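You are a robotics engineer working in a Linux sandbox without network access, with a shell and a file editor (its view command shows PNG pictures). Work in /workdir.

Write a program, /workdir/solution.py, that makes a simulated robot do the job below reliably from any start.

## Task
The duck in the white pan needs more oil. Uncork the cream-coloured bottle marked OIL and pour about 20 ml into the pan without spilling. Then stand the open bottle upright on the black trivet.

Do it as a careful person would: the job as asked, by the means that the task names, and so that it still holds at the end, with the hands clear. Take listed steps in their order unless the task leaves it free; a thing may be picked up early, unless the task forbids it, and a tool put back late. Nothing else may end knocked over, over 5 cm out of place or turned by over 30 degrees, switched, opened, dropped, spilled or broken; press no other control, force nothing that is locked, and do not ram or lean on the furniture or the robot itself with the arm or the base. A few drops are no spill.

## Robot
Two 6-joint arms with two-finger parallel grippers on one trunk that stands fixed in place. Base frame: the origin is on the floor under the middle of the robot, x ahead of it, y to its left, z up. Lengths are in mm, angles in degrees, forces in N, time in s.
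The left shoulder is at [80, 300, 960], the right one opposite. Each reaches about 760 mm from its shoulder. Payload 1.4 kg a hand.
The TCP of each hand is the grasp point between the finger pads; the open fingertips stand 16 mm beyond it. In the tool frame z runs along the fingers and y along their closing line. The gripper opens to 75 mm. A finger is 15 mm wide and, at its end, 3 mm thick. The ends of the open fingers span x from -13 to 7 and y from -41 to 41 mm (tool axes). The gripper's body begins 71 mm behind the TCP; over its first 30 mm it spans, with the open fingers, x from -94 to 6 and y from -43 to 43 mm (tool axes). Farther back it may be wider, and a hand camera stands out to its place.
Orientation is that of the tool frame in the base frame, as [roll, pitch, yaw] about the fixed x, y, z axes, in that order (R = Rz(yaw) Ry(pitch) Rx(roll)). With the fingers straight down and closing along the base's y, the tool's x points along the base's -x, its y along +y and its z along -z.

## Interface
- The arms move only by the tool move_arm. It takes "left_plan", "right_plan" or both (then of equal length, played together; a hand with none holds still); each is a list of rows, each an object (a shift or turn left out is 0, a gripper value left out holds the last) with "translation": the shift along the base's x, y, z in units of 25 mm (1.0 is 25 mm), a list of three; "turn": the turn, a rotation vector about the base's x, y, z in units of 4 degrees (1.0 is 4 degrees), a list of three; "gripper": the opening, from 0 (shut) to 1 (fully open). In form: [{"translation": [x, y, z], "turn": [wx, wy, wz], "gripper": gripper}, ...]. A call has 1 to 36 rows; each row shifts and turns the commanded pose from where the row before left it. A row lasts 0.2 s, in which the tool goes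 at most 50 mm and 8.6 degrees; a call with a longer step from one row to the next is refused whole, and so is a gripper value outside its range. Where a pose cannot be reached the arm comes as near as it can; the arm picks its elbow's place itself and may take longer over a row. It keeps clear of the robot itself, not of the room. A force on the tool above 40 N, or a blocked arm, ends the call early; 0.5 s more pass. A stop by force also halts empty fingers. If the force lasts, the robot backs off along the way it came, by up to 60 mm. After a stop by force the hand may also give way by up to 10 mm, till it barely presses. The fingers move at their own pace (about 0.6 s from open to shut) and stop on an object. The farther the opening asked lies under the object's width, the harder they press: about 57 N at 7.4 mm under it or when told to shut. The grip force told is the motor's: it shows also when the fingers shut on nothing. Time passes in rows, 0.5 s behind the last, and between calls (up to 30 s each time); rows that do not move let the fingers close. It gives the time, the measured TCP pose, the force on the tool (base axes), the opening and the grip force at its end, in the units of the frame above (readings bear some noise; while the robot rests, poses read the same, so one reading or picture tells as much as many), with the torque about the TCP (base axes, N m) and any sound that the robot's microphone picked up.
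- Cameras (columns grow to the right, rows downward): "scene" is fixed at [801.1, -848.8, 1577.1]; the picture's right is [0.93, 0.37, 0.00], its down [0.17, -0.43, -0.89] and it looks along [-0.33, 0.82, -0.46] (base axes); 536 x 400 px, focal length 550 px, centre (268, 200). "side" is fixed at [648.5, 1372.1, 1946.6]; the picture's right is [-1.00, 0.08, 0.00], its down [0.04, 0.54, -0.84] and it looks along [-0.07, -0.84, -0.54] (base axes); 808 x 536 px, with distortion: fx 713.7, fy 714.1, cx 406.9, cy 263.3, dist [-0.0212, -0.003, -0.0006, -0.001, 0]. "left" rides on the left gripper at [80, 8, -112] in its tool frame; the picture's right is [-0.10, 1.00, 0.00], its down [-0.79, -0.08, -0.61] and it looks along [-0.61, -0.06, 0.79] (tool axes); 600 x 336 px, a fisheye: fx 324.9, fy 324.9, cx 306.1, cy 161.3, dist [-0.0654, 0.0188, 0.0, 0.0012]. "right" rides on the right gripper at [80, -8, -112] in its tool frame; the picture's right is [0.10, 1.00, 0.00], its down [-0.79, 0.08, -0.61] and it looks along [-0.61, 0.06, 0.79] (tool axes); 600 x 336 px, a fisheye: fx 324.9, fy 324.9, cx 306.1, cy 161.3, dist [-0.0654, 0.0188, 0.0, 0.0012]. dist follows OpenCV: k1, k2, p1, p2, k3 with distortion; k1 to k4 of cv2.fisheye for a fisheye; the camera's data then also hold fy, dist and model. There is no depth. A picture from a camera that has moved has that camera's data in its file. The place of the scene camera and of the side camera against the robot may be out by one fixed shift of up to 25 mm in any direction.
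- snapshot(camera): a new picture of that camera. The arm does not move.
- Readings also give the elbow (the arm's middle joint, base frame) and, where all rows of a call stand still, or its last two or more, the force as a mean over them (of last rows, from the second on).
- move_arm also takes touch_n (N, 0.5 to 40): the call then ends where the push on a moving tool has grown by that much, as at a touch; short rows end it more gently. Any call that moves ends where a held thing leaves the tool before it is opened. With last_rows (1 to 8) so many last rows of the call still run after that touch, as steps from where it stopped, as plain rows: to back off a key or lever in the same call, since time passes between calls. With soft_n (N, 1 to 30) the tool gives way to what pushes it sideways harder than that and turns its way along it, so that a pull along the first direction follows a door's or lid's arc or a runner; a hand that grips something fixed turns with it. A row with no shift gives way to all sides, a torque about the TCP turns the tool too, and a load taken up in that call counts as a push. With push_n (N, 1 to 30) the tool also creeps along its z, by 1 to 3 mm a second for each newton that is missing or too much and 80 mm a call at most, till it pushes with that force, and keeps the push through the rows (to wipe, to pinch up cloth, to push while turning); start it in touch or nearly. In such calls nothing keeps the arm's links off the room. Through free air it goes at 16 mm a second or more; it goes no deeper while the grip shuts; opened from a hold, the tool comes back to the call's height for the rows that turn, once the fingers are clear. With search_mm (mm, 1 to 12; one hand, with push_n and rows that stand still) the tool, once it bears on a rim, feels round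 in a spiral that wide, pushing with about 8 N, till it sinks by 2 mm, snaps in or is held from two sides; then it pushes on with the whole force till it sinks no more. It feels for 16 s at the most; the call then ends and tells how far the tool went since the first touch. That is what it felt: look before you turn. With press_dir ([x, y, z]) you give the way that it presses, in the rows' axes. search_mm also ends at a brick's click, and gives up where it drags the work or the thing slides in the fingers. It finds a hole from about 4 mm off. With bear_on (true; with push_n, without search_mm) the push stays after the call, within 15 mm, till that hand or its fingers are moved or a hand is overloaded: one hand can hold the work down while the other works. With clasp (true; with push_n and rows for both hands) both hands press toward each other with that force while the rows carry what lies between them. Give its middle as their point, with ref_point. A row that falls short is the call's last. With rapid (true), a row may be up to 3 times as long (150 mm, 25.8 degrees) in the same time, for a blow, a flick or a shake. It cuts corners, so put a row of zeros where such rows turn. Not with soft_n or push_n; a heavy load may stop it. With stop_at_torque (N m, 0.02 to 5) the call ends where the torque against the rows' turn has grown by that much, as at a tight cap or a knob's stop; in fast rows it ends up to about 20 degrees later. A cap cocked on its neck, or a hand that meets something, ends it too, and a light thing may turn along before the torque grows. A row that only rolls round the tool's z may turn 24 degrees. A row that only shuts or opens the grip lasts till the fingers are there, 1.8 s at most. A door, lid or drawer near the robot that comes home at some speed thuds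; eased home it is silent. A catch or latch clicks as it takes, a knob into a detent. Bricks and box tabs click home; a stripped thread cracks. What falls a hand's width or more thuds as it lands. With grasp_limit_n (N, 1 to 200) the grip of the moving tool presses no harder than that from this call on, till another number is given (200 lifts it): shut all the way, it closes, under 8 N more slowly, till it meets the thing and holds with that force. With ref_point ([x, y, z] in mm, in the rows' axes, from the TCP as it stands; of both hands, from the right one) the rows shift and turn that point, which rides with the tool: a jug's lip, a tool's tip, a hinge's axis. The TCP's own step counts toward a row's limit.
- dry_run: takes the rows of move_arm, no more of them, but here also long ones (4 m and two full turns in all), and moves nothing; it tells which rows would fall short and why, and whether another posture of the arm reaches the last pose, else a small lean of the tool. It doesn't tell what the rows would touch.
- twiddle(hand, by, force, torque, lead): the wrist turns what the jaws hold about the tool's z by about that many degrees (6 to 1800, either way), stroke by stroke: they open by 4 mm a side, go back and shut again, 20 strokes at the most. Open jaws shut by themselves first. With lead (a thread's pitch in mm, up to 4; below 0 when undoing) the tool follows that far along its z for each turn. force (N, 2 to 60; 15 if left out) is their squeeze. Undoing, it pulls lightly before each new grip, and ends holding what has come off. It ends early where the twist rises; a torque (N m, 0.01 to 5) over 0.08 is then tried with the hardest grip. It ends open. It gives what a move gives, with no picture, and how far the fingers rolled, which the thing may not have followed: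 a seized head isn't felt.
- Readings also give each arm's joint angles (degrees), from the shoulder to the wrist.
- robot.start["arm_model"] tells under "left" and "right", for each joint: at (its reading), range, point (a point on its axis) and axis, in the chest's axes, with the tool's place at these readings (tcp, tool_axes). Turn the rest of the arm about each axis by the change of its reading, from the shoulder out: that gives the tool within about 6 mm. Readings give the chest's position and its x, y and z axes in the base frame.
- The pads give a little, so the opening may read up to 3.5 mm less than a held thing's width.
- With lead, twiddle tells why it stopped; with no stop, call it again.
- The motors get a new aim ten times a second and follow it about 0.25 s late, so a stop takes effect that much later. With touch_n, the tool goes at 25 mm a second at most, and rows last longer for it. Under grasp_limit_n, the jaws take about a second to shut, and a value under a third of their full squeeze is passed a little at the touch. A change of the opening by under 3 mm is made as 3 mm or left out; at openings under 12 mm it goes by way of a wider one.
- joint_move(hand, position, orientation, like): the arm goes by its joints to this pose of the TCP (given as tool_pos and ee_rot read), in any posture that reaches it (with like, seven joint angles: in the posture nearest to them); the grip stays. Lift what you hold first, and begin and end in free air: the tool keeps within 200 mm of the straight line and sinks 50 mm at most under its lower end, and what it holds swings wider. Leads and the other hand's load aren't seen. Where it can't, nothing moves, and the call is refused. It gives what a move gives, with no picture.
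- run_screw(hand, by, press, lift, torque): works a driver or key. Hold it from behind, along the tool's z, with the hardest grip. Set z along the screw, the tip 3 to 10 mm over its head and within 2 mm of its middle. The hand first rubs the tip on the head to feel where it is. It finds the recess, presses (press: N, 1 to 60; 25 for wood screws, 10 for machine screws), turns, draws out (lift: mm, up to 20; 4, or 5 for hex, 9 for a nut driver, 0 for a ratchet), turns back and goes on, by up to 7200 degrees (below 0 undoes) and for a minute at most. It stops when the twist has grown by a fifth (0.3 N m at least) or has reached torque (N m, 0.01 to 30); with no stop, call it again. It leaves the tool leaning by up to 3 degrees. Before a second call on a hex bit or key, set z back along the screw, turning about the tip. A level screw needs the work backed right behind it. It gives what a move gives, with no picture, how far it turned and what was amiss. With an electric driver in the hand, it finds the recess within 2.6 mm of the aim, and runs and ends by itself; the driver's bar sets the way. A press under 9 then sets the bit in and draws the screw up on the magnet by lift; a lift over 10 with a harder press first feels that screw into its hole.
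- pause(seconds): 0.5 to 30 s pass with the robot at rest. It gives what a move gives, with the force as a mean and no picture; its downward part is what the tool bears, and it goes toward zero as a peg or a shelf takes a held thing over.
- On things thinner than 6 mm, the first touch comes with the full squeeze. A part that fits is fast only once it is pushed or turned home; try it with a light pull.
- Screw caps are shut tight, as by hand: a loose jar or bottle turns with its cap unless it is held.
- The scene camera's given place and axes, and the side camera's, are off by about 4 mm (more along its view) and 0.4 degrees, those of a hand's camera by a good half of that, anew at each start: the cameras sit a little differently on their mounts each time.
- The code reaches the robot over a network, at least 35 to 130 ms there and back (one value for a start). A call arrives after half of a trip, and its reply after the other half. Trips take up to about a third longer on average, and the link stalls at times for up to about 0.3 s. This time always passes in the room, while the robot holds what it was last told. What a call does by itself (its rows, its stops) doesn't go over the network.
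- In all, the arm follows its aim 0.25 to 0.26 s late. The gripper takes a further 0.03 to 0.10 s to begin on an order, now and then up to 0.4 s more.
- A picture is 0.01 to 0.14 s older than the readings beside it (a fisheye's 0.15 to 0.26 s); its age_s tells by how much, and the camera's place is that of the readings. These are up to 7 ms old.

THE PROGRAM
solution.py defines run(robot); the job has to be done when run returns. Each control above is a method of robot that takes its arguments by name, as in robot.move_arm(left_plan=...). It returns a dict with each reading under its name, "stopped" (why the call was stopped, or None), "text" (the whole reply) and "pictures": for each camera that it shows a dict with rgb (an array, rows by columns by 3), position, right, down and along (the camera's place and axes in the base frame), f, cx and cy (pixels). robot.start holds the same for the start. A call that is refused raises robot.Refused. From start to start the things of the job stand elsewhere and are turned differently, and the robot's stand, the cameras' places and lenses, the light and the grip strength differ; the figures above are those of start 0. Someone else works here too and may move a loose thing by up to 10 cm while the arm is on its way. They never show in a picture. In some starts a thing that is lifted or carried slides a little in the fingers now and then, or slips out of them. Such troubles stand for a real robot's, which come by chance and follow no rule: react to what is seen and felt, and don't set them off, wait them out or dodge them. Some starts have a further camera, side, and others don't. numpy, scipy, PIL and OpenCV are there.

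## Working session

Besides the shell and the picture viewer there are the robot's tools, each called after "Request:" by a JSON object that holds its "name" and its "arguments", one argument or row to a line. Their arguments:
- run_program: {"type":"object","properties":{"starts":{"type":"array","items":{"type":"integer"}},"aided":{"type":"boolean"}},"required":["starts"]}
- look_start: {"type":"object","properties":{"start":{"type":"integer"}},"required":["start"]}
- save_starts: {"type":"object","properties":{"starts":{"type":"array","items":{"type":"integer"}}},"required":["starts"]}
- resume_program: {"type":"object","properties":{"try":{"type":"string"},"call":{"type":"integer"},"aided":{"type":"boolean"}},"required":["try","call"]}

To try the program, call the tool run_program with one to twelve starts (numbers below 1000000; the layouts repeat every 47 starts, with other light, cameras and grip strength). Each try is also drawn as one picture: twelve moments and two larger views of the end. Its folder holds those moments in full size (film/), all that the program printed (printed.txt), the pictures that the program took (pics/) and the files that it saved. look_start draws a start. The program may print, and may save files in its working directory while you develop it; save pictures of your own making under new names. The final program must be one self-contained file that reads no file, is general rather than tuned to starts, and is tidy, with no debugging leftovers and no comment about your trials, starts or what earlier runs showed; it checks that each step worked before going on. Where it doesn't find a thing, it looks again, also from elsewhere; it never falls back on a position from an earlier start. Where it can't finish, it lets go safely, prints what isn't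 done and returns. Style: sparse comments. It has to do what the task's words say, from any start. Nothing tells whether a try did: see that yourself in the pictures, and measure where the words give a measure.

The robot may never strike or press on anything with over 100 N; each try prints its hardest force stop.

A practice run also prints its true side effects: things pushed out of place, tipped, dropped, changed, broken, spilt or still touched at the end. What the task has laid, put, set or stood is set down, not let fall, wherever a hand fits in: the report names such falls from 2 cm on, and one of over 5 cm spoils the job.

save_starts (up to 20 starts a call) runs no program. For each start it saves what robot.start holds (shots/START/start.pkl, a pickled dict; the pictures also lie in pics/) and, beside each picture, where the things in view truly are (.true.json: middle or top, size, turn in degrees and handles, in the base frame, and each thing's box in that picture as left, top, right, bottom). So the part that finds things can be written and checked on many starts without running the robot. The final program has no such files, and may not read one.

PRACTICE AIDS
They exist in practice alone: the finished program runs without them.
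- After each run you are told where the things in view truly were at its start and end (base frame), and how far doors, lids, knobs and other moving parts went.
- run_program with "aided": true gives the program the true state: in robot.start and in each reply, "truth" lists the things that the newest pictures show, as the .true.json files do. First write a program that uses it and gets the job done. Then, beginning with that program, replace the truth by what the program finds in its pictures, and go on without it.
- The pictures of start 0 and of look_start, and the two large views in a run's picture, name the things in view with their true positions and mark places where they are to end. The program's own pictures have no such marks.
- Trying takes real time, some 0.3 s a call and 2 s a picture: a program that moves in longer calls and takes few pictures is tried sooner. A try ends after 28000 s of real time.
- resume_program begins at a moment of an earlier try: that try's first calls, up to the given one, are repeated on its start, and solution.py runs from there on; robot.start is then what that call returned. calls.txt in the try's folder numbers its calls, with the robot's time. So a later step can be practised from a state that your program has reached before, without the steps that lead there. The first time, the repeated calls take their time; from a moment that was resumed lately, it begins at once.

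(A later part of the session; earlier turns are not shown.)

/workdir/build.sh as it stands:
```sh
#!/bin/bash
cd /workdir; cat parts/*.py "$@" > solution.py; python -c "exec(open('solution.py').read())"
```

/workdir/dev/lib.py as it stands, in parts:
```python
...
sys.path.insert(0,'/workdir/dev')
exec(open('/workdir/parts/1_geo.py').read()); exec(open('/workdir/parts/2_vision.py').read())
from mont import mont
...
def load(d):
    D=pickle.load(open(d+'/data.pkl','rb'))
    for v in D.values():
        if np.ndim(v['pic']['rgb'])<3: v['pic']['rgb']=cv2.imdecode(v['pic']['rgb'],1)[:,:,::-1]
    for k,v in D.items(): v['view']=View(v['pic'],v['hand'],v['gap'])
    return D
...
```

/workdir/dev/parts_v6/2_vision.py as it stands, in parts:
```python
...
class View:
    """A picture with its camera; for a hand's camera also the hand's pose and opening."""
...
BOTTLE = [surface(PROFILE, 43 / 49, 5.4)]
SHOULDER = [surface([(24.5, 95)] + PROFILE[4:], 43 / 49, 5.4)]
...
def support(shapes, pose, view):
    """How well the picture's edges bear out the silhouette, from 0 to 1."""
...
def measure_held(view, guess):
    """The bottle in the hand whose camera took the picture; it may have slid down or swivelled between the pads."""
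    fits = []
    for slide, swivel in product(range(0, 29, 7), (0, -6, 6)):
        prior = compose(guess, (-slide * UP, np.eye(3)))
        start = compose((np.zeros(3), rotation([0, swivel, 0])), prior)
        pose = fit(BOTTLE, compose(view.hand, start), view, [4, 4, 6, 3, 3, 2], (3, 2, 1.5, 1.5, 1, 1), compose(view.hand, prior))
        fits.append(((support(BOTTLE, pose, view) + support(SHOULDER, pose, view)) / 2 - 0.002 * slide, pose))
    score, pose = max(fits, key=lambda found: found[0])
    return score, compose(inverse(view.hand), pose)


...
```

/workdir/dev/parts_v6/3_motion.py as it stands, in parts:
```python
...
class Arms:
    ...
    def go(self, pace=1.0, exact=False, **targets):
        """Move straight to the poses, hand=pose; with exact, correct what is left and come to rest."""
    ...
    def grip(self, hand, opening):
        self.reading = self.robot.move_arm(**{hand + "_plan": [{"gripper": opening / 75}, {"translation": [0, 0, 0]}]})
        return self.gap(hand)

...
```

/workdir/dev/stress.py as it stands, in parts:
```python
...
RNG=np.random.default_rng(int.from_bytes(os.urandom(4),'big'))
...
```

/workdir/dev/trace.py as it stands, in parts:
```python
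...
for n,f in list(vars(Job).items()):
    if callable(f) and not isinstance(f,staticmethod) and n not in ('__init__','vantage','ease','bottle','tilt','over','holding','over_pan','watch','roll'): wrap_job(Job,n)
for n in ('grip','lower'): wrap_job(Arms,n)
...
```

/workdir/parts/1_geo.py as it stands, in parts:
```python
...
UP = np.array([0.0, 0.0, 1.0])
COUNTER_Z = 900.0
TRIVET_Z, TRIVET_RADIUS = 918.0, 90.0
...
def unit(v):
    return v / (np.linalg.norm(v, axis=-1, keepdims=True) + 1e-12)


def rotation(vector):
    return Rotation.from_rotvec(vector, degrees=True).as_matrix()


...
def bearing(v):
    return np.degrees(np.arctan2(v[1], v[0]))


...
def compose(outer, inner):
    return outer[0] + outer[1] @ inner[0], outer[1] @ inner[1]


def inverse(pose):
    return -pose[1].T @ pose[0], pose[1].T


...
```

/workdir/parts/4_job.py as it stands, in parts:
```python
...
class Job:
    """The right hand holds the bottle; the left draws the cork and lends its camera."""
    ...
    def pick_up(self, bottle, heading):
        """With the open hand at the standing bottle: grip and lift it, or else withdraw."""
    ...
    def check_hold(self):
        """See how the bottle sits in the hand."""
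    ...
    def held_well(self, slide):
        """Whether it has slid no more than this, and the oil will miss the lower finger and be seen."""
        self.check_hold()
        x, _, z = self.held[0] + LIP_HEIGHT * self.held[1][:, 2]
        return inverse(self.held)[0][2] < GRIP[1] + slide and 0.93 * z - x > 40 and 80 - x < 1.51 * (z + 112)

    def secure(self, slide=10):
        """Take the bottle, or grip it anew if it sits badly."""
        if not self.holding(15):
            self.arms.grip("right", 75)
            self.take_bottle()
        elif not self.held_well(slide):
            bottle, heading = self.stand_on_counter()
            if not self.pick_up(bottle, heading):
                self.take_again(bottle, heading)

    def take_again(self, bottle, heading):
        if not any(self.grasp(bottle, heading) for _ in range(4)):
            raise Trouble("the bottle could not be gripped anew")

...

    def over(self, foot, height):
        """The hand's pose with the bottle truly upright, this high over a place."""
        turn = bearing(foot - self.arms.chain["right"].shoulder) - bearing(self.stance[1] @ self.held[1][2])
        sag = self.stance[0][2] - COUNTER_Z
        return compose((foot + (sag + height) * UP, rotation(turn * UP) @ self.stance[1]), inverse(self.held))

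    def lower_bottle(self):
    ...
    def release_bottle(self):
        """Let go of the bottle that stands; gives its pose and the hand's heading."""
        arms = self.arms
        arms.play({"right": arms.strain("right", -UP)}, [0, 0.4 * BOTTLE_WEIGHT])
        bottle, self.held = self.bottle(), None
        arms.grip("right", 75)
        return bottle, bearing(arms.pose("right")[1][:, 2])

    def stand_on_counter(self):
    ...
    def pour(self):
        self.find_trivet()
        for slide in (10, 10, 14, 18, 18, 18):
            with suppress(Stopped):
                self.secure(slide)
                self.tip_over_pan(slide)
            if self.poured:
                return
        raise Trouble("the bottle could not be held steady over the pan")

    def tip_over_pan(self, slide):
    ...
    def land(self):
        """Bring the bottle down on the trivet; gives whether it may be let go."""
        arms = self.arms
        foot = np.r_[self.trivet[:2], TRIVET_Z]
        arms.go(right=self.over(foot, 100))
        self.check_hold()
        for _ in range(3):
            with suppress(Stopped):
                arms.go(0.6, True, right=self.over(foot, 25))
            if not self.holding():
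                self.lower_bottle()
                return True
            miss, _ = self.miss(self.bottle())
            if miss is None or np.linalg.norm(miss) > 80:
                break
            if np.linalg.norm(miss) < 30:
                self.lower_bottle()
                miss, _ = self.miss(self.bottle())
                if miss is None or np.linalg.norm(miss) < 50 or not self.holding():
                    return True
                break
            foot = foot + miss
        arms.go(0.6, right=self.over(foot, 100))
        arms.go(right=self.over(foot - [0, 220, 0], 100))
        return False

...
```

```bash
cd /workdir && cp -r parts dev/parts_v7 && python - <<'EOF'
def sub(path, old, new):
    s=open(path).read(); assert s.count(old)==1,(path,old,s.count(old)); open(path,'w').write(s.replace(old,new))
V='parts/2_vision.py'; J='parts/4_job.py'
sub(V,'''        fits.append(((support(BOTTLE, pose, view) + support(SHOULDER, pose, view)) / 2 - 0.002 * slide, pose))
    score, pose = max(fits, key=lambda found: found[0])
    return score, compose(inverse(view.hand), pose)
''','''        held = compose(inverse(view.hand), pose)
        doubt = ((inverse(held)[0][2] - inverse(guess)[0][2]) / 58) ** 2  # the neck's base can pass for the lip
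        fits.append(((support(BOTTLE, pose, view) + support(SHOULDER, pose, view)) / 2 - doubt, held))
    return max(fits, key=lambda found: found[0])
''')
sub(J,'''        elif not self.held_well(slide):
            bottle, heading = self.stand_on_counter()
            if not self.pick_up(bottle, heading):
                self.take_again(bottle, heading)
''','''        elif not self.held_well(slide):
            self.regrip()

    def regrip(self):
        bottle, heading = self.stand_on_counter()
        if not self.pick_up(bottle, heading):
            self.take_again(bottle, heading)
''')
sub(J,'''    def over(self, foot, height):
        """The hand's pose with the bottle truly upright, this high over a place."""
        turn = bearing(foot - self.arms.chain["right"].shoulder) - bearing(self.stance[1] @ self.held[1][2])
        sag = self.stance[0][2] - COUNTER_Z
        return compose((foot + (sag + height) * UP, rotation(turn * UP) @ self.stance[1]), inverse(self.held))
''','''    def upright(self, heading):
        """The axes that the right arm reads for the truly upright bottle, with the hand at this heading."""
        return rotation((heading - bearing(self.stance[1] @ self.held[1][2])) * UP) @ self.stance[1]

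    def over(self, foot, height):
        """The hand's pose with the bottle upright, this high over a place."""
        heading, sag = bearing(foot - self.arms.chain["right"].shoulder), self.stance[0][2] - COUNTER_Z
        return compose((foot + (sag + height) * UP, self.upright(heading)), inverse(self.held))
''')
sub(J,'''        bottle, self.held = self.bottle(), None
        arms.grip("right", 75)
        return bottle, bearing(arms.pose("right")[1][:, 2])
''','''        heading = bearing(arms.pose("right")[1][:, 2])
        bottle, self.held = (self.bottle()[0], self.upright(heading)), None
        arms.grip("right", 75)
        return bottle, heading
''')
sub(J,'''        for slide in (10, 10, 14, 18, 18, 18):
            with suppress(Stopped):
                self.secure(slide)
                self.tip_over_pan(slide)
''','''        for slide in (10, 14, 14, 18, 18, 18):
            with suppress(Stopped):
                self.secure(slide)
                self.tip_over_pan(slide)
                if not self.poured:
                    self.regrip()
''')
sub(J,'''        foot = np.r_[self.trivet[:2], TRIVET_Z]
        arms.go(right=self.over(foot, 100))
        self.check_hold()
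        for _ in range(3):
            with suppress(Stopped):
''','''        outward = (self.trivet - arms.chain["right"].shoulder) * [1, 1, 0]
        short = unit(outward) * np.clip(np.linalg.norm(outward) - 660, 0, 40)  # the arm's reach ends there
        foot = np.r_[self.trivet[:2], TRIVET_Z] - short
        arms.go(right=self.over(foot, 100))
        self.check_hold()
        for _ in range(3):
            with suppress(Trouble):
''')
sub(J,'''            if np.linalg.norm(miss) < 30:
''','''            if np.linalg.norm(miss - short) < 30:
''')
sub(J,'''            foot = foot + miss
''','''            foot = foot + miss - short
''')
sub('dev/trace.py',"'tilt','over',","'tilt','over','upright',")
EOF
cd dev && cat > t68.py <<'EOF'
from lib import *
from multiprocessing import Pool
S=pickle.load(open('held2.pkl','rb'))
h=lambda p:inverse(p)[0][2]
def one(s):
    view=View(dict(s['pic'],rgb=cv2.imdecode(s['pic']['rgb'],1)[:,:,::-1]),s['hand'],s['gap'])
    r=measure_held(view,s['guess'])
    jump=None
    if s['res'][0]>0.5 and 92<h(s['res'][1])<104:
        g=compose(s['res'][1],(16*UP,np.eye(3))); q=measure_held(view,g); jump=(q[0],h(q[1])-h(s['res'][1]))
    return r,jump
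if __name__=='__main__':
    with Pool(2) as p: R=p.map(one,S)
    for s,(r,j) in zip(S,R):
        if abs(h(r[1])-h(s['res'][1]))>3 or h(r[1])-h(s['guess'])>9: print(s['name'],'guess %.0f old %.0f (%.2f) new %.0f (%.2f)'%(h(s['guess']),h(s['res'][1]),s['res'][0],h(r[1]),r[0]))
    J=np.array([j for r,j in R if j]); print(len(J),'made-up 16 mm slides: found',np.mean((np.abs(J[:,1])<3)&(J[:,0]>0.35)))
EOF
OMP_NUM_THREADS=1 python t68.py
```

```text
047_27:7 guess 86 old 107 (0.31) new 85 (0.31)
050_60:8 guess 86 old 104 (0.40) new 83 (0.37)
050_64:12 guess 85 old 105 (0.40) new 84 (0.40)
051_101:160 guess 85 old 107 (0.40) new 87 (0.40)
052_144:15 guess 87 old 81 (0.38) new 86 (0.39)
053_210:33 guess 87 old 108 (0.32) new 88 (0.31)
053_210:41 guess 85 old 96 (0.47) new 97 (0.45)
056_292:37 guess 87 old 108 (0.38) new 87 (0.37)
056_300:24 guess 83 old 107 (0.36) new 84 (0.34)
56 made-up 16 mm slides: found 0.9821428571428571
```

```bash
cd /workdir && cat > dev/stress2.py <<'EOF'

_hw=Job.held_well; HW=[0,int(RNG.integers(2,5))]
def hw(self,slide):
    r=_hw(self,slide); HW[0]+=1
    if HW[0]==HW[1]: print('forced bad verdict',HW); return False
    return r
Job.held_well=hw
EOF
./build.sh dev/trace.py dev/stress.py dev/stress2.py && echo ok
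```

```text
ok
```

Request:
{"name": "run_program", "arguments": {
  "starts": [307,292,330,333,336,339,343,346,350,355,359,364],
  "aided": true
}}

```text
start 307: the program ran to its end; ended at 182 s after 149 calls; force stops 0; side effects: none; picture: runs/057_start307/film.png
truly, at the start (base frame, mm): oil bottle middle [422.0, -93.0, 976.0], turned 178.0 degrees; shallow casserole pan middle [770.0, -10.0, 934.0], turned -90.0 degrees; trivet top [409.0, 249.0, 918.0], turned -106.0 degrees; trivet middle [409.0, 249.0, 909.0], turned -106.0 degrees; hob power key middle [624.0, 110.0, 905.0], slid to -0.0 (shut 0.0, open 2.0); cork stopper middle [422.0, -93.0, 1055.0], turned 178.0 degrees; minus key middle [624.0, 65.0, 905.0], slid to -0.0 (shut 0.0, open 2.0); slotted turner middle [758.0, 317.0, 916.0], turned -2.0 degrees; plus key middle [624.0, 25.0, 905.0], slid to -0.0 (shut 0.0, open 2.0); top drawer unit drawer middle [640.0, 450.0, 777.0], slid to 0.0 (shut 0.0, open 635.0)
truly, at the end (base frame, mm): oil bottle middle [415.0, 233.0, 994.0], turned -122.0 degrees; shallow casserole pan middle [770.0, -10.0, 934.0], turned -90.0 degrees; trivet top [409.0, 249.0, 918.0], turned -107.0 degrees; trivet middle [409.0, 249.0, 909.0], turned -107.0 degrees; hob power key middle [624.0, 110.0, 905.0], slid to -0.0 (shut 0.0, open 2.0); minus key middle [624.0, 65.0, 905.0], slid to -0.0 (shut 0.0, open 2.0); cork stopper middle [438.0, 458.0, 913.0], turned 24.0 degrees; plus key middle [624.0, 25.0, 905.0], slid to -0.0 (shut 0.0, open 2.0); duck piece middle [668.0, 54.0, 924.0], turned -90.0 degrees; duck piece middle [698.0, 93.0, 924.0], turned -90.0 degrees; duck piece middle [691.0, 56.0, 920.0], turned -90.0 degrees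; left zone key middle [624.0, -40.0, 905.0], slid to -0.0 (shut 0.0, open 2.0); duck piece middle [706.0, 66.0, 920.0], turned -90.0 degrees; duck piece middle [685.0, -7.0, 919.0], turned -90.0 degrees; duck piece middle [729.0, 102.0, 925.0], turned -90.0 degrees; duck piece middle [665.0, -36.0, 921.0], turned -90.0 degrees
truly, parts that move: hob power key slides from 0 (shut) to 2 (open) mm: -0 at the start, -0 to -0 on the way, -0 at the end; minus key slides from 0 (shut) to 2 (open) mm: -0 at the start, -0 to -0 on the way, -0 at the end; plus key slides from 0 (shut) to 2 (open) mm: -0 at the start, -0 to -0 on the way, -0 at the end; top drawer unit drawer slides from 0 (shut) to 635 (open) mm: 0 at the start, 0 to 0 on the way, 0 at the end; right zone key slides from 0 (shut) to 2 (open) mm: -0 at the start, -0 to -0 on the way, -0 at the end; middle zone key slides from 0 (shut) to 2 (open) mm: -0 at the start, -0 to -0 on the way, -0 at the end; left zone key slides from 0 (shut) to 2 (open) mm: -0 at the start, -0 to -0 on the way, -0 at the end
blindpan
kick bottle [-93.   1.   0.]
forced bad verdict [3, 3]
lip [ -38.   -9. 1056.]
kick trivet [-26. -61.   0.]

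start 292: the program ran to its end; ended at 204 s after 172 calls; force stops 0; side effects: none; picture: runs/057_start292/film.png
truly, at the start (base frame, mm): oil bottle middle [514.0, -119.0, 976.0], turned 45.0 degrees; shallow casserole pan middle [770.0, -60.0, 934.0], turned -90.0 degrees; trivet top [430.0, 80.0, 918.0], turned -90.0 degrees; trivet middle [430.0, 80.0, 909.0], turned -90.0 degrees; hob power key middle [624.0, 60.0, 905.0], slid to -0.0 (shut 0.0, open 2.0); cork stopper middle [514.0, -119.0, 1055.0], turned 45.0 degrees; top drawer unit drawer middle [640.0, 400.0, 777.0], slid to 0.0 (shut 0.0, open 635.0); slotted turner middle [758.0, 267.0, 916.0], turned -2.0 degrees; minus key middle [624.0, 15.0, 905.0], slid to -0.0 (shut 0.0, open 2.0); steel mixing bowl middle [715.0, 450.0, 950.0], turned -90.0 degrees
truly, at the end (base frame, mm): oil bottle middle [430.0, 86.0, 994.0], turned 49.0 degrees; shallow casserole pan middle [770.0, -60.0, 934.0], turned -90.0 degrees; trivet top [430.0, 80.0, 918.0], turned -90.0 degrees; trivet middle [430.0, 80.0, 909.0], turned -90.0 degrees; cork stopper middle [482.0, 279.0, 913.0], turned 179.0 degrees; minus key middle [624.0, 15.0, 905.0], slid to -0.0 (shut 0.0, open 2.0); plus key middle [624.0, -25.0, 905.0], slid to -0.0 (shut 0.0, open 2.0); hob power key middle [624.0, 60.0, 905.0], slid to -0.0 (shut 0.0, open 2.0); left zone key middle [624.0, -90.0, 905.0], slid to -0.0 (shut 0.0, open 2.0); duck piece middle [668.0, 4.0, 924.0], turned -90.0 degrees; middle zone key middle [624.0, -145.0, 905.0], slid to -0.0 (shut 0.0, open 2.0); duck piece middle [665.0, -86.0, 921.0], turned -90.0 degrees; duck piece middle [685.0, -57.0, 919.0], turned -90.0 degrees; duck piece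 middle [691.0, 6.0, 920.0], turned -90.0 degrees; duck piece middle [698.0, 43.0, 924.0], turned -90.0 degrees; right zone key middle [624.0, -200.0, 905.0], slid to -0.0 (shut 0.0, open 2.0)
truly, parts that move: hob power key slides from 0 (shut) to 2 (open) mm: -0 at the start, -0 to -0 on the way, -0 at the end; top drawer unit drawer slides from 0 (shut) to 635 (open) mm: 0 at the start, 0 to 0 on the way, 0 at the end; minus key slides from 0 (shut) to 2 (open) mm: -0 at the start, -0 to -0 on the way, -0 at the end; right zone key slides from 0 (shut) to 2 (open) mm: -0 at the start, -0 to -0 on the way, -0 at the end; middle zone key slides from 0 (shut) to 2 (open) mm: -0 at the start, -0 to -0 on the way, -0 at the end; left zone key slides from 0 (shut) to 2 (open) mm: -0 at the start, -0 to -0 on the way, -0 at the end; plus key slides from 0 (shut) to 2 (open) mm: -0 at the start, -0 to -0 on the way, -0 at the end
movepan
kick bottle [ 49. -77.   0.]
kick pan [-64.  42.   0.]
forced bad verdict [4, 4]
lip [ -31.   -6. 1058.]
kick trivet [-37.  73.   0.]

start 330: the program ran to its end; ended at 259 s after 192 calls; force stops 0; side effects: none; picture: runs/057_start330/film.png
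truly, at the start (base frame, mm): oil bottle middle [414.0, -125.0, 976.0], turned -96.0 degrees; shallow casserole pan middle [770.0, -110.0, 934.0], turned -90.0 degrees; trivet top [418.0, 130.0, 918.0], turned 164.0 degrees; trivet middle [418.0, 130.0, 909.0], turned 164.0 degrees; cork stopper middle [414.0, -125.0, 1055.0], turned -96.0 degrees; top drawer unit drawer middle [640.0, 350.0, 777.0], slid to 0.0 (shut 0.0, open 635.0); steel mixing bowl middle [715.0, 400.0, 950.0], turned -90.0 degrees; slotted turner middle [758.0, 217.0, 916.0], turned -2.0 degrees; hob power key middle [624.0, 10.0, 905.0], slid to -0.0 (shut 0.0, open 2.0)
truly, at the end (base frame, mm): oil bottle middle [406.0, 142.0, 994.0], turned -39.0 degrees; shallow casserole pan middle [770.0, -110.0, 934.0], turned -90.0 degrees; trivet top [418.0, 130.0, 918.0], turned 164.0 degrees; trivet middle [418.0, 130.0, 909.0], turned 164.0 degrees; cork stopper middle [425.0, 335.0, 913.0], turned 95.0 degrees; hob power key middle [624.0, 10.0, 905.0], slid to -0.0 (shut 0.0, open 2.0); minus key middle [624.0, -35.0, 905.0], slid to -0.0 (shut 0.0, open 2.0); plus key middle [624.0, -75.0, 905.0], slid to -0.0 (shut 0.0, open 2.0); duck piece middle [668.0, -46.0, 924.0], turned -90.0 degrees; duck piece middle [698.0, -7.0, 924.0], turned -90.0 degrees; duck piece middle [691.0, -44.0, 920.0], turned -90.0 degrees; duck piece middle [706.0, -34.0, 920.0], turned -90.0 degrees; duck piece middle [685.0, -107.0, 919.0], turned -90.0 degrees; duck piece middle [665.0, -136.0, 921.0], turned -90.0 degrees; duck piece middle [729.0, 2.0, 925.0], turned -90.0 degrees
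truly, parts that move: top drawer unit drawer slides from 0 (shut) to 635 (open) mm: 0 at the start, 0 to 0 on the way, 0 at the end; hob power key slides from 0 (shut) to 2 (open) mm: -0 at the start, -0 to -0 on the way, -0 at the end; middle zone key slides from 0 (shut) to 2 (open) mm: -0 at the start, -0 to -0 on the way, -0 at the end; left zone key slides from 0 (shut) to 2 (open) mm: -0 at the start, -0 to -0 on the way, -0 at the end; right zone key slides from 0 (shut) to 2 (open) mm: -0 at the start, -0 to -0 on the way, -0 at the end; plus key slides from 0 (shut) to 2 (open) mm: -0 at the start, -0 to -0 on the way, -0 at the end; minus key slides from 0 (shut) to 2 (open) mm: -0 at the start, -0 to -0 on the way, -0 at the end
blindpan
kick bottle [ 20. -96.   0.]
forced bad verdict [3, 3]
lip [ -30.  -17. 1070.]
kick trivet [ -5. -87.   0.]

start 333: the program ran to its end; ended at 184 s after 148 calls; force stops 2, the hardest at 40 N; side effects: none; picture: runs/057_start333/film.png
truly, at the start (base frame, mm): oil bottle middle [451.0, -75.0, 976.0], turned 77.0 degrees; shallow casserole pan middle [770.0, 40.0, 934.0], turned -90.0 degrees; trivet top [476.0, 121.0, 918.0], turned 66.0 degrees; trivet middle [476.0, 121.0, 909.0], turned 66.0 degrees; hob power key middle [624.0, 160.0, 905.0], slid to -0.0 (shut 0.0, open 2.0); minus key middle [624.0, 115.0, 905.0], slid to -0.0 (shut 0.0, open 2.0); cork stopper middle [451.0, -75.0, 1055.0], turned 77.0 degrees; plus key middle [624.0, 75.0, 905.0], slid to -0.0 (shut 0.0, open 2.0); duck piece middle [668.0, 104.0, 924.0], turned -90.0 degrees; duck piece middle [698.0, 143.0, 924.0], turned -90.0 degrees; slotted turner middle [758.0, 367.0, 916.0], turned -2.0 degrees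; duck piece middle [691.0, 106.0, 920.0], turned -90.0 degrees
truly, at the end (base frame, mm): oil bottle middle [489.0, 131.0, 994.0], turned 134.0 degrees; shallow casserole pan middle [770.0, 40.0, 934.0], turned -90.0 degrees; trivet top [476.0, 121.0, 918.0], turned 66.0 degrees; trivet middle [476.0, 121.0, 909.0], turned 66.0 degrees; plus key middle [624.0, 75.0, 905.0], slid to -0.0 (shut 0.0, open 2.0); minus key middle [624.0, 115.0, 905.0], slid to -0.0 (shut 0.0, open 2.0); cork stopper middle [496.0, 335.0, 913.0], turned -87.0 degrees; left zone key middle [624.0, 10.0, 905.0], slid to -0.0 (shut 0.0, open 2.0); hob power key middle [624.0, 160.0, 905.0], slid to -0.0 (shut 0.0, open 2.0); duck piece middle [668.0, 104.0, 924.0], turned -90.0 degrees; duck piece middle [665.0, 14.0, 921.0], turned -90.0 degrees; middle zone key middle [624.0, -45.0, 905.0], slid to -0.0 (shut 0.0, open 2.0); duck piece middle [685.0, 43.0, 919.0], turned -90.0 degrees; duck piece middle [691.0, 106.0, 920.0], turned -90.0 degrees; duck piece middle [698.0, 143.0, 924.0], turned -90.0 degrees; duck piece middle [690.0, -4.0, 923.0], turned -90.0 degrees
truly, parts that move: hob power key slides from 0 (shut) to 2 (open) mm: -0 at the start, -0 to -0 on the way, -0 at the end; minus key slides from 0 (shut) to 2 (open) mm: -0 at the start, -0 to -0 on the way, -0 at the end; plus key slides from 0 (shut) to 2 (open) mm: -0 at the start, -0 to -0 on the way, -0 at the end; right zone key slides from 0 (shut) to 2 (open) mm: -0 at the start, -0 to -0 on the way, -0 at the end; middle zone key slides from 0 (shut) to 2 (open) mm: -0 at the start, -0 to -0 on the way, -0 at the end; left zone key slides from 0 (shut) to 2 (open) mm: -0 at the start, -0 to -0 on the way,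 -0 at the end; top pan drawer unit pan drawer slides from 0 (shut) to 635 (open) mm: 0 at the start, 0 to 0 on the way, 0 at the end; top drawer unit drawer slides from 0 (shut) to 635 (open) mm: 0 at the start, 0 to 0 on the way, 0 at the end
blindpan
kick bottle [-42.  78.   0.]
forced bad verdict [2, 2]
lip [ -61.  -23. 1061.]
kick trivet [-87.  19.   0.]

start 336: the program ran to its end; ended at 185 s after 155 calls; force stops 0; side effects: none; picture: runs/057_start336/film.png
truly, at the start (base frame, mm): oil bottle middle [422.0, -183.0, 976.0], turned 53.0 degrees; shallow casserole pan middle [820.0, -210.0, 934.0], turned -90.0 degrees; trivet top [482.0, 28.0, 918.0], turned -110.0 degrees; cork stopper middle [422.0, -183.0, 1055.0], turned 53.0 degrees; trivet middle [482.0, 28.0, 909.0], turned -110.0 degrees; middle zone key middle [674.0, -295.0, 905.0], slid to -0.0 (shut 0.0, open 2.0); right zone key middle [674.0, -350.0, 905.0], slid to -0.0 (shut 0.0, open 2.0); left zone key middle [674.0, -240.0, 905.0], slid to -0.0 (shut 0.0, open 2.0); plus key middle [674.0, -175.0, 905.0], slid to -0.0 (shut 0.0, open 2.0); minus key middle [674.0, -135.0, 905.0], slid to -0.0 (shut 0.0, open 2.0); top drawer unit drawer middle [690.0, 250.0, 777.0], slid to 0.0 (shut 0.0, open 635.0); duck piece middle [715.0, -236.0, 921.0], turned -90.0 degrees; hob power key middle [674.0, -90.0, 905.0], slid to -0.0 (shut 0.0, open 2.0); duck piece middle [730.0, -290.0, 921.0], turned -90.0 degrees; top pan drawer unit pan drawer middle [689.0, -450.0, 776.0], slid to 0.0 (shut 0.0, open 635.0); duck piece middle [735.0, -207.0, 919.0], turned -90.0 degrees
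truly, at the end (base frame, mm): oil bottle middle [484.0, 30.0, 994.0], turned 39.0 degrees; shallow casserole pan middle [820.0, -210.0, 934.0], turned -90.0 degrees; trivet top [482.0, 28.0, 918.0], turned -110.0 degrees; trivet middle [482.0, 28.0, 909.0], turned -110.0 degrees; cork stopper middle [501.0, 230.0, 913.0], turned 169.0 degrees; hob power key middle [674.0, -90.0, 905.0], slid to -0.0 (shut 0.0, open 2.0); minus key middle [674.0, -135.0, 905.0], slid to -0.0 (shut 0.0, open 2.0); plus key middle [674.0, -175.0, 905.0], slid to -0.0 (shut 0.0, open 2.0); duck piece middle [718.0, -146.0, 924.0], turned -90.0 degrees; duck piece middle [748.0, -107.0, 924.0], turned -90.0 degrees; left zone key middle [674.0, -240.0, 905.0], slid to -0.0 (shut 0.0, open 2.0); duck piece middle [741.0, -144.0, 920.0], turned -90.0 degrees; duck piece middle [756.0, -134.0, 920.0], turned -90.0 degrees; duck piece middle [735.0, -207.0, 919.0], turned -90.0 degrees; duck piece middle [715.0, -236.0, 921.0], turned -90.0 degrees; duck piece middle [779.0, -98.0, 925.0], turned -90.0 degrees
truly, parts that move: middle zone key slides from 0 (shut) to 2 (open) mm: -0 at the start, -0 to -0 on the way, -0 at the end; right zone key slides from 0 (shut) to 2 (open) mm: -0 at the start, -0 to -0 on the way, -0 at the end; left zone key slides from 0 (shut) to 2 (open) mm: -0 at the start, -0 to -0 on the way, -0 at the end; plus key slides from 0 (shut) to 2 (open) mm: -0 at the start, -0 to -0 on the way, -0 at the end; minus key slides from 0 (shut) to 2 (open) mm: -0 at the start, -0 to -0 on the way, -0 at the end; top drawer unit drawer slides from 0 (shut) to 635 (open) mm: 0 at the start, 0 to 0 on the way, 0 at the end; hob power key slides from 0 (shut) to 2 (open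) mm: -0 at the start, -0 to -0 on the way, -0 at the end; top pan drawer unit pan drawer slides from 0 (shut) to 635 (open) mm: 0 at the start, 0 to 0 on the way, 0 at the end
movepan
kick bottle [ 78. -22.   0.]
kick pan [51. 64.  0.]
forced bad verdict [3, 3]
lip [ -57.  -19. 1090.]
kick trivet [-31. -69.   0.]

start 339: the program ran to its end; ended at 147 s after 128 calls; force stops 0; side effects: none; picture: runs/057_start339/film.png
truly, at the start (base frame, mm): oil bottle middle [514.0, -119.0, 976.0], turned 45.0 degrees; shallow casserole pan middle [770.0, -60.0, 934.0], turned -90.0 degrees; trivet top [430.0, 80.0, 918.0], turned -90.0 degrees; trivet middle [430.0, 80.0, 909.0], turned -90.0 degrees; hob power key middle [624.0, 60.0, 905.0], slid to -0.0 (shut 0.0, open 2.0); cork stopper middle [514.0, -119.0, 1055.0], turned 45.0 degrees; top drawer unit drawer middle [640.0, 400.0, 777.0], slid to 0.0 (shut 0.0, open 635.0); slotted turner middle [758.0, 267.0, 916.0], turned -2.0 degrees; steel mixing bowl middle [715.0, 450.0, 950.0], turned -90.0 degrees; minus key middle [624.0, 15.0, 905.0], slid to -0.0 (shut 0.0, open 2.0)
truly, at the end (base frame, mm): oil bottle middle [411.0, 88.0, 994.0], turned 51.0 degrees; shallow casserole pan middle [770.0, -60.0, 934.0], turned -90.0 degrees; trivet top [430.0, 80.0, 918.0], turned -90.0 degrees; trivet middle [430.0, 80.0, 909.0], turned -90.0 degrees; cork stopper middle [452.0, 274.0, 913.0], turned 177.0 degrees; minus key middle [624.0, 15.0, 905.0], slid to -0.0 (shut 0.0, open 2.0); plus key middle [624.0, -25.0, 905.0], slid to -0.0 (shut 0.0, open 2.0); hob power key middle [624.0, 60.0, 905.0], slid to -0.0 (shut 0.0, open 2.0); left zone key middle [624.0, -90.0, 905.0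], slid to -0.0 (shut 0.0, open 2.0); duck piece middle [668.0, 4.0, 924.0], turned -90.0 degrees; middle zone key middle [624.0, -145.0, 905.0], slid to -0.0 (shut 0.0, open 2.0); duck piece middle [665.0, -86.0, 921.0], turned -90.0 degrees; duck piece middle [685.0, -57.0, 919.0], turned -90.0 degrees; duck piece middle [691.0, 6.0, 920.0], turned -90.0 degrees; duck piece middle [698.0, 43.0, 924.0], turned -90.0 degrees; right zone key middle [624.0, -200.0, 905.0], slid to -0.0 (shut 0.0, open 2.0)
truly, parts that move: hob power key slides from 0 (shut) to 2 (open) mm: -0 at the start, -0 to -0 on the way, -0 at the end; top drawer unit drawer slides from 0 (shut) to 635 (open) mm: 0 at the start, 0 to 0 on the way, 0 at the end; minus key slides from 0 (shut) to 2 (open) mm: -0 at the start, -0 to -0 on the way, -0 at the end; right zone key slides from 0 (shut) to 2 (open) mm: -0 at the start, -0 to -0 on the way, -0 at the end; middle zone key slides from 0 (shut) to 2 (open) mm: -0 at the start, -0 to -0 on the way, -0 at the end; left zone key slides from 0 (shut) to 2 (open) mm: -0 at the start, -0 to -0 on the way, -0 at the end; plus key slides from 0 (shut) to 2 (open) mm: -0 at the start, -0 to -0 on the way, -0 at the end
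movepan
kick bottle [-64. -60.   0.]
kick pan [-43. -65.   0.]
forced bad verdict [2, 2]
lip [ -31.   -8. 1059.]
kick trivet [-27.  32.   0.]

start 343: the program ran to its end; ended at 170 s after 147 calls; force stops 0; side effects: none; picture: runs/057_start343/film.png
truly, at the start (base frame, mm): oil bottle middle [543.0, -238.0, 976.0], turned -144.0 degrees; shallow casserole pan middle [770.0, -160.0, 934.0], turned -90.0 degrees; trivet top [429.0, 104.0, 918.0], turned 174.0 degrees; trivet middle [429.0, 104.0, 909.0], turned 174.0 degrees; cork stopper middle [543.0, -238.0, 1055.0], turned -144.0 degrees; steel mixing bowl middle [715.0, 350.0, 950.0], turned -90.0 degrees; top drawer unit drawer middle [640.0, 300.0, 777.0], slid to 0.0 (shut 0.0, open 635.0); right zone key middle [624.0, -300.0, 905.0], slid to -0.0 (shut 0.0, open 2.0)
truly, at the end (base frame, mm): oil bottle middle [441.0, 114.0, 994.0], turned -132.0 degrees; shallow casserole pan middle [770.0, -160.0, 934.0], turned -90.0 degrees; trivet top [429.0, 104.0, 918.0], turned 174.0 degrees; trivet middle [429.0, 104.0, 909.0], turned 174.0 degrees; cork stopper middle [449.0, 317.0, 913.0], turned 5.0 degrees; hob power key middle [624.0, -40.0, 905.0], slid to -0.0 (shut 0.0, open 2.0); minus key middle [624.0, -85.0, 905.0], slid to -0.0 (shut 0.0, open 2.0); plus key middle [624.0, -125.0, 905.0], slid to -0.0 (shut 0.0, open 2.0); duck piece middle [668.0, -96.0, 924.0], turned -90.0 degrees; duck piece middle [698.0, -57.0, 924.0], turned -90.0 degrees; duck piece middle [691.0, -94.0, 920.0], turned -90.0 degrees; left zone key middle [624.0, -190.0, 905.0], slid to -0.0 (shut 0.0, open 2.0); duck piece middle [706.0, -84.0, 920.0], turned -90.0 degrees; duck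 piece middle [729.0, -48.0, 925.0], turned -90.0 degrees; duck piece middle [685.0, -157.0, 919.0], turned -90.0 degrees; duck piece middle [665.0, -186.0, 921.0], turned -90.0 degrees
truly, parts that move: top drawer unit drawer slides from 0 (shut) to 635 (open) mm: 0 at the start, 0 to 0 on the way, 0 at the end; right zone key slides from 0 (shut) to 2 (open) mm: -0 at the start, -0 to -0 on the way, -0 at the end; middle zone key slides from 0 (shut) to 2 (open) mm: -0 at the start, -0 to -0 on the way, -0 at the end; left zone key slides from 0 (shut) to 2 (open) mm: -0 at the start, -0 to -0 on the way, -0 at the end; plus key slides from 0 (shut) to 2 (open) mm: -0 at the start, -0 to -0 on the way, -0 at the end; minus key slides from 0 (shut) to 2 (open) mm: -0 at the start, -0 to -0 on the way, -0 at the end; hob power key slides from 0 (shut) to 2 (open) mm: -0 at the start, -0 to -0 on the way, -0 at the end
movepan2
kick bottle [ 16. -86.   0.]
forced bad verdict [2, 2]
kick pan [ 63. -77.   0.]
lip [ -22.   -2. 1060.]
kick trivet [-97.  17.   0.]

start 346: the program ran to its end; ended at 165 s after 136 calls; force stops 0; side effects: none; picture: runs/057_start346/film.png
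truly, at the start (base frame, mm): oil bottle middle [417.0, -194.0, 976.0], turned -1.0 degrees; shallow casserole pan middle [770.0, -160.0, 934.0], turned -90.0 degrees; trivet top [423.0, 123.0, 918.0], turned -148.0 degrees; trivet middle [423.0, 123.0, 909.0], turned -148.0 degrees; cork stopper middle [417.0, -194.0, 1055.0], turned -1.0 degrees; top drawer unit drawer middle [640.0, 300.0, 777.0], slid to 0.0 (shut 0.0, open 635.0); steel mixing bowl middle [715.0, 350.0, 950.0], turned -90.0 degrees; right zone key middle [624.0, -300.0, 905.0], slid to -0.0 (shut 0.0, open 2.0)
truly, at the end (base frame, mm): oil bottle middle [414.0, 128.0, 994.0], turned 50.0 degrees; shallow casserole pan middle [770.0, -160.0, 934.0], turned -90.0 degrees; trivet top [423.0, 123.0, 918.0], turned -148.0 degrees; trivet middle [423.0, 123.0, 909.0], turned -148.0 degrees; cork stopper middle [440.0, 321.0, 913.0], turned -177.0 degrees; hob power key middle [624.0, -40.0, 905.0], slid to -0.0 (shut 0.0, open 2.0); minus key middle [624.0, -85.0, 905.0], slid to -0.0 (shut 0.0, open 2.0); plus key middle [624.0, -125.0, 905.0], slid to -0.0 (shut 0.0, open 2.0); duck piece middle [668.0, -96.0, 924.0], turned -90.0 degrees; duck piece middle [698.0, -57.0, 924.0], turned -90.0 degrees; duck piece middle [691.0, -94.0, 920.0], turned -90.0 degrees; left zone key middle [624.0, -190.0, 905.0], slid to -0.0 (shut 0.0, open 2.0); duck piece middle [706.0, -84.0, 920.0], turned -90.0 degrees; slotted turner middle [758.0, 167.0, 916.0], turned -2.0 degrees; duck piece middle [729.0, -48.0, 925.0], turned -90.0 degrees; duck piece middle [685.0, -157.0, 919.0], turned -90.0 degrees
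truly, parts that move: top drawer unit drawer slides from 0 (shut) to 635 (open) mm: 0 at the start, 0 to 0 on the way, 0 at the end; right zone key slides from 0 (shut) to 2 (open) mm: -0 at the start, -0 to -0 on the way, -0 at the end; middle zone key slides from 0 (shut) to 2 (open) mm: -0 at the start, -0 to -0 on the way, -0 at the end; left zone key slides from 0 (shut) to 2 (open) mm: -0 at the start, -0 to -0 on the way, -0 at the end; plus key slides from 0 (shut) to 2 (open) mm: -0 at the start, -0 to -0 on the way, -0 at the end; minus key slides from 0 (shut) to 2 (open) mm: -0 at the start, -0 to -0 on the way, -0 at the end; hob power key slides from 0 (shut) to 2 (open) mm: -0 at the start, -0 to -0 on the way, -0 at the end
movepan
kick bottle [-61.  73.   0.]
kick pan [-2. 88.  0.]
forced bad verdict [2, 2]
lip [ -28.  -19. 1067.]
kick trivet [-73. -28.   0.]

start 350: the program ran to its end; ended at 154 s after 127 calls; force stops 0; side effects: none; picture: runs/057_start350/film.png
truly, at the start (base frame, mm): oil bottle middle [454.0, -85.0, 976.0], turned 40.0 degrees; shallow casserole pan middle [770.0, -110.0, 934.0], turned -90.0 degrees; trivet top [462.0, 125.0, 918.0], turned 5.0 degrees; trivet middle [462.0, 125.0, 909.0], turned 5.0 degrees; cork stopper middle [454.0, -85.0, 1055.0], turned 40.0 degrees; top drawer unit drawer middle [640.0, 350.0, 777.0], slid to 0.0 (shut 0.0, open 635.0); steel mixing bowl middle [715.0, 400.0, 950.0], turned -90.0 degrees; slotted turner middle [758.0, 217.0, 916.0], turned -2.0 degrees; hob power key middle [624.0, 10.0, 905.0], slid to -0.0 (shut 0.0, open 2.0)
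truly, at the end (base frame, mm): oil bottle middle [456.0, 124.0, 994.0], turned 45.0 degrees; shallow casserole pan middle [770.0, -110.0, 934.0], turned -90.0 degrees; trivet top [462.0, 125.0, 918.0], turned 5.0 degrees; trivet middle [462.0, 125.0, 909.0], turned 5.0 degrees; cork stopper middle [481.0, 333.0, 913.0], turned -175.0 degrees; hob power key middle [624.0, 10.0, 905.0], slid to -0.0 (shut 0.0, open 2.0); minus key middle [624.0, -35.0, 905.0], slid to -0.0 (shut 0.0, open 2.0); plus key middle [624.0, -75.0, 905.0], slid to -0.0 (shut 0.0, open 2.0); duck piece middle [668.0, -46.0, 924.0], turned -90.0 degrees; duck piece middle [698.0, -7.0, 924.0], turned -90.0 degrees; duck piece middle [691.0, -44.0, 920.0], turned -90.0 degrees; left zone key middle [624.0, -140.0, 905.0], slid to -0.0 (shut 0.0, open 2.0); duck piece middle [706.0, -34.0, 920.0], turned -90.0 degrees; duck piece middle [685.0, -107.0, 919.0], turned -90.0 degrees; duck piece middle [665.0, -136.0, 921.0], turned -90.0 degrees; duck piece middle [729.0, 2.0, 925.0], turned -90.0 degrees
truly, parts that move: top drawer unit drawer slides from 0 (shut) to 635 (open) mm: 0 at the start, 0 to 0 on the way, 0 at the end; hob power key slides from 0 (shut) to 2 (open) mm: -0 at the start, -0 to -0 on the way, -0 at the end; middle zone key slides from 0 (shut) to 2 (open) mm: -0 at the start, -0 to -0 on the way, -0 at the end; left zone key slides from 0 (shut) to 2 (open) mm: -0 at the start, -0 to -0 on the way, -0 at the end; right zone key slides from 0 (shut) to 2 (open) mm: -0 at the start, -0 to -0 on the way, -0 at the end; plus key slides from 0 (shut) to 2 (open) mm: -0 at the start, -0 to -0 on the way, -0 at the end; minus key slides from 0 (shut) to 2 (open) mm: -0 at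 the start, -0 to -0 on the way, -0 at the end
movepan
kick bottle [-88.  -3.   0.]
kick pan [-72.  66.   0.]
forced bad verdict [3, 3]
lip [ -32.  -15. 1068.]
kick trivet [30. 28.  0.]

start 355: the program ran to its end; ended at 185 s after 141 calls; force stops 0; side effects: none; picture: runs/057_start355/film.png
truly, at the start (base frame, mm): oil bottle middle [416.0, -114.0, 976.0], turned -34.0 degrees; shallow casserole pan middle [770.0, -60.0, 934.0], turned -90.0 degrees; trivet top [461.0, 170.0, 918.0], turned 85.0 degrees; trivet middle [461.0, 170.0, 909.0], turned 85.0 degrees; cork stopper middle [416.0, -114.0, 1055.0], turned -34.0 degrees; hob power key middle [624.0, 60.0, 905.0], slid to -0.0 (shut 0.0, open 2.0); top drawer unit drawer middle [640.0, 400.0, 777.0], slid to 0.0 (shut 0.0, open 635.0); slotted turner middle [758.0, 267.0, 916.0], turned -2.0 degrees; steel mixing bowl middle [715.0, 450.0, 950.0], turned -90.0 degrees; minus key middle [624.0, 15.0, 905.0], slid to -0.0 (shut 0.0, open 2.0)
truly, at the end (base frame, mm): oil bottle middle [450.0, 153.0, 994.0], turned -40.0 degrees; shallow casserole pan middle [770.0, -60.0, 934.0], turned -90.0 degrees; trivet top [461.0, 170.0, 918.0], turned 85.0 degrees; trivet middle [461.0, 170.0, 909.0], turned 85.0 degrees; cork stopper middle [486.0, 374.0, 913.0], turned 96.0 degrees; hob power key middle [624.0, 60.0, 905.0], slid to -0.0 (shut 0.0, open 2.0); minus key middle [624.0, 15.0, 905.0], slid to -0.0 (shut 0.0, open 2.0); plus key middle [624.0, -25.0, 905.0], slid to -0.0 (shut 0.0, open 2.0); duck piece middle [668.0, 4.0, 924.0], turned -90.0 degrees; duck piece middle [698.0, 43.0, 924.0], turned -90.0 degrees; duck piece middle [691.0, 6.0, 920.0], turned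 -90.0 degrees; left zone key middle [624.0, -90.0, 905.0], slid to -0.0 (shut 0.0, open 2.0); duck piece middle [706.0, 16.0, 920.0], turned -90.0 degrees; duck piece middle [685.0, -57.0, 919.0], turned -90.0 degrees; duck piece middle [665.0, -86.0, 921.0], turned -90.0 degrees; duck piece middle [729.0, 52.0, 925.0], turned -90.0 degrees
truly, parts that move: hob power key slides from 0 (shut) to 2 (open) mm: -0 at the start, -0 to -0 on the way, -0 at the end; top drawer unit drawer slides from 0 (shut) to 635 (open) mm: 0 at the start, 0 to 0 on the way, 0 at the end; minus key slides from 0 (shut) to 2 (open) mm: -0 at the start, -0 to -0 on the way, -0 at the end; right zone key slides from 0 (shut) to 2 (open) mm: -0 at the start, -0 to -0 on the way, -0 at the end; middle zone key slides from 0 (shut) to 2 (open) mm: -0 at the start, -0 to -0 on the way, -0 at the end; left zone key slides from 0 (shut) to 2 (open) mm: -0 at the start, -0 to -0 on the way, -0 at the end; plus key slides from 0 (shut) to 2 (open) mm: -0 at the start, -0 to -0 on the way, -0 at the end
movepan2
kick bottle [ 66. -40.   0.]
forced bad verdict [2, 2]
kick pan [-34.  48.   0.]
lip [ -33.  -19. 1065.]
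kick trivet [48. 53.  0.]

start 359: the program ran to its end; ended at 189 s after 159 calls; force stops 0; side effects: none; picture: runs/057_start359/film.png
truly, at the start (base frame, mm): oil bottle middle [386.0, -197.0, 976.0], turned 5.0 degrees; shallow casserole pan middle [770.0, -160.0, 934.0], turned -90.0 degrees; trivet top [421.0, 18.0, 918.0], turned -134.0 degrees; cork stopper middle [386.0, -197.0, 1055.0], turned 5.0 degrees; trivet middle [421.0, 18.0, 909.0], turned -134.0 degrees; steel mixing bowl middle [715.0, 350.0, 950.0], turned -90.0 degrees; top drawer unit drawer middle [640.0, 300.0, 777.0], slid to 0.0 (shut 0.0, open 635.0); right zone key middle [624.0, -300.0, 905.0], slid to -0.0 (shut 0.0, open 2.0)
truly, at the end (base frame, mm): oil bottle middle [419.0, 34.0, 994.0], turned 41.0 degrees; shallow casserole pan middle [770.0, -160.0, 934.0], turned -90.0 degrees; trivet top [421.0, 18.0, 918.0], turned -134.0 degrees; trivet middle [421.0, 18.0, 909.0], turned -134.0 degrees; cork stopper middle [446.0, 219.0, 913.0], turned 166.0 degrees; hob power key middle [624.0, -40.0, 905.0], slid to -0.0 (shut 0.0, open 2.0); minus key middle [624.0, -85.0, 905.0], slid to -0.0 (shut 0.0, open 2.0); plus key middle [624.0, -125.0, 905.0], slid to -0.0 (shut 0.0, open 2.0); duck piece middle [668.0, -96.0, 924.0], turned -90.0 degrees; left zone key middle [624.0, -190.0, 905.0], slid to -0.0 (shut 0.0, open 2.0); duck piece middle [698.0, -57.0, 924.0], turned -90.0 degrees; duck piece middle [691.0, -94.0, 920.0], turned -90.0 degrees; duck piece middle [665.0, -186.0, 921.0], turned -90.0 degrees; duck piece middle [685.0, -157.0, 919.0], turned -90.0 degrees; duck piece middle [706.0, -84.0, 920.0], turned -90.0 degrees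; middle zone key middle [624.0, -245.0, 905.0], slid to -0.0 (shut 0.0, open 2.0)
truly, parts that move: top drawer unit drawer slides from 0 (shut) to 635 (open) mm: 0 at the start, 0 to 0 on the way, 0 at the end; right zone key slides from 0 (shut) to 2 (open) mm: -0 at the start, -0 to -0 on the way, -0 at the end; middle zone key slides from 0 (shut) to 2 (open) mm: -0 at the start, -0 to -0 on the way, -0 at the end; left zone key slides from 0 (shut) to 2 (open) mm: -0 at the start, -0 to -0 on the way, -0 at the end; plus key slides from 0 (shut) to 2 (open) mm: -0 at the start, -0 to -0 on the way, -0 at the end; minus key slides from 0 (shut) to 2 (open) mm: -0 at the start, -0 to -0 on the way, -0 at the end; hob power key slides from 0 (shut) to 2 (open) mm: -0 at the start, -0 to -0 on the way, -0 at the end
blindpan
kick bottle [-87.  46.   0.]
forced bad verdict [4, 4]
lip [ -28.  -15. 1065.]
kick trivet [ 2. 83.  0.]

start 364: the program ran to its end; ended at 164 s after 143 calls; force stops 0; side effects: none; picture: runs/057_start364/film.png
truly, at the start (base frame, mm): oil bottle middle [408.0, -40.0, 976.0], turned -123.0 degrees; shallow casserole pan middle [770.0, -60.0, 934.0], turned -90.0 degrees; trivet top [445.0, 139.0, 918.0], turned 101.0 degrees; trivet middle [445.0, 139.0, 909.0], turned 101.0 degrees; cork stopper middle [408.0, -40.0, 1055.0], turned -123.0 degrees; hob power key middle [624.0, 60.0, 905.0], slid to -0.0 (shut 0.0, open 2.0); top drawer unit drawer middle [640.0, 400.0, 777.0], slid to 0.0 (shut 0.0, open 635.0); slotted turner middle [758.0, 267.0, 916.0], turned -2.0 degrees; steel mixing bowl middle [715.0, 450.0, 950.0], turned -90.0 degrees; minus key middle [624.0, 15.0, 905.0], slid to -0.0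 (shut 0.0, open 2.0)
truly, at the end (base frame, mm): oil bottle middle [478.0, 122.0, 994.0], turned -136.0 degrees; shallow casserole pan middle [770.0, -60.0, 934.0], turned -90.0 degrees; trivet top [445.0, 139.0, 918.0], turned 101.0 degrees; trivet middle [445.0, 139.0, 909.0], turned 101.0 degrees; cork stopper middle [472.0, 348.0, 913.0], turned 5.0 degrees; hob power key middle [624.0, 60.0, 905.0], slid to -0.0 (shut 0.0, open 2.0); minus key middle [624.0, 15.0, 905.0], slid to -0.0 (shut 0.0, open 2.0); plus key middle [624.0, -25.0, 905.0], slid to -0.0 (shut 0.0, open 2.0); duck piece middle [668.0, 4.0, 924.0], turned -90.0 degrees; left zone key middle [624.0, -90.0, 905.0], slid to -0.0 (shut 0.0, open 2.0); duck piece middle [691.0, 6.0, 920.0], turned -90.0 degrees; duck piece middle [698.0, 43.0, 924.0], turned -90.0 degrees; duck piece middle [665.0, -86.0, 921.0], turned -90.0 degrees; duck piece middle [685.0, -57.0, 919.0], turned -90.0 degrees; middle zone key middle [624.0, -145.0, 905.0], slid to -0.0 (shut 0.0, open 2.0); duck piece middle [706.0, 16.0, 920.0], turned -90.0 degrees
truly, parts that move: hob power key slides from 0 (shut) to 2 (open) mm: -0 at the start, -0 to -0 on the way, -0 at the end; top drawer unit drawer slides from 0 (shut) to 635 (open) mm: 0 at the start, 0 to 0 on the way, 0 at the end; minus key slides from 0 (shut) to 2 (open) mm: -0 at the start, -0 to -0 on the way, -0 at the end; middle zone key slides from 0 (shut) to 2 (open) mm: -0 at the start, -0 to -0 on the way, -0 at the end; right zone key slides from 0 (shut) to 2 (open) mm: -0 at the start, -0 to -0 on the way, -0 at the end; left zone key slides from 0 (shut) to 2 (open) mm: -0 at the start, -0 to -0 on the way, -0 at the end; plus key slides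 from 0 (shut) to 2 (open) mm: -0 at the start, -0 to -0 on the way, -0 at the end
movepan2
kick bottle [96.  8.  0.]
kick pan [67. 36.  0.]
forced bad verdict [4, 4]
lip [ -37.   -8. 1064.]
kick trivet [ 31. -79.   0.]
```

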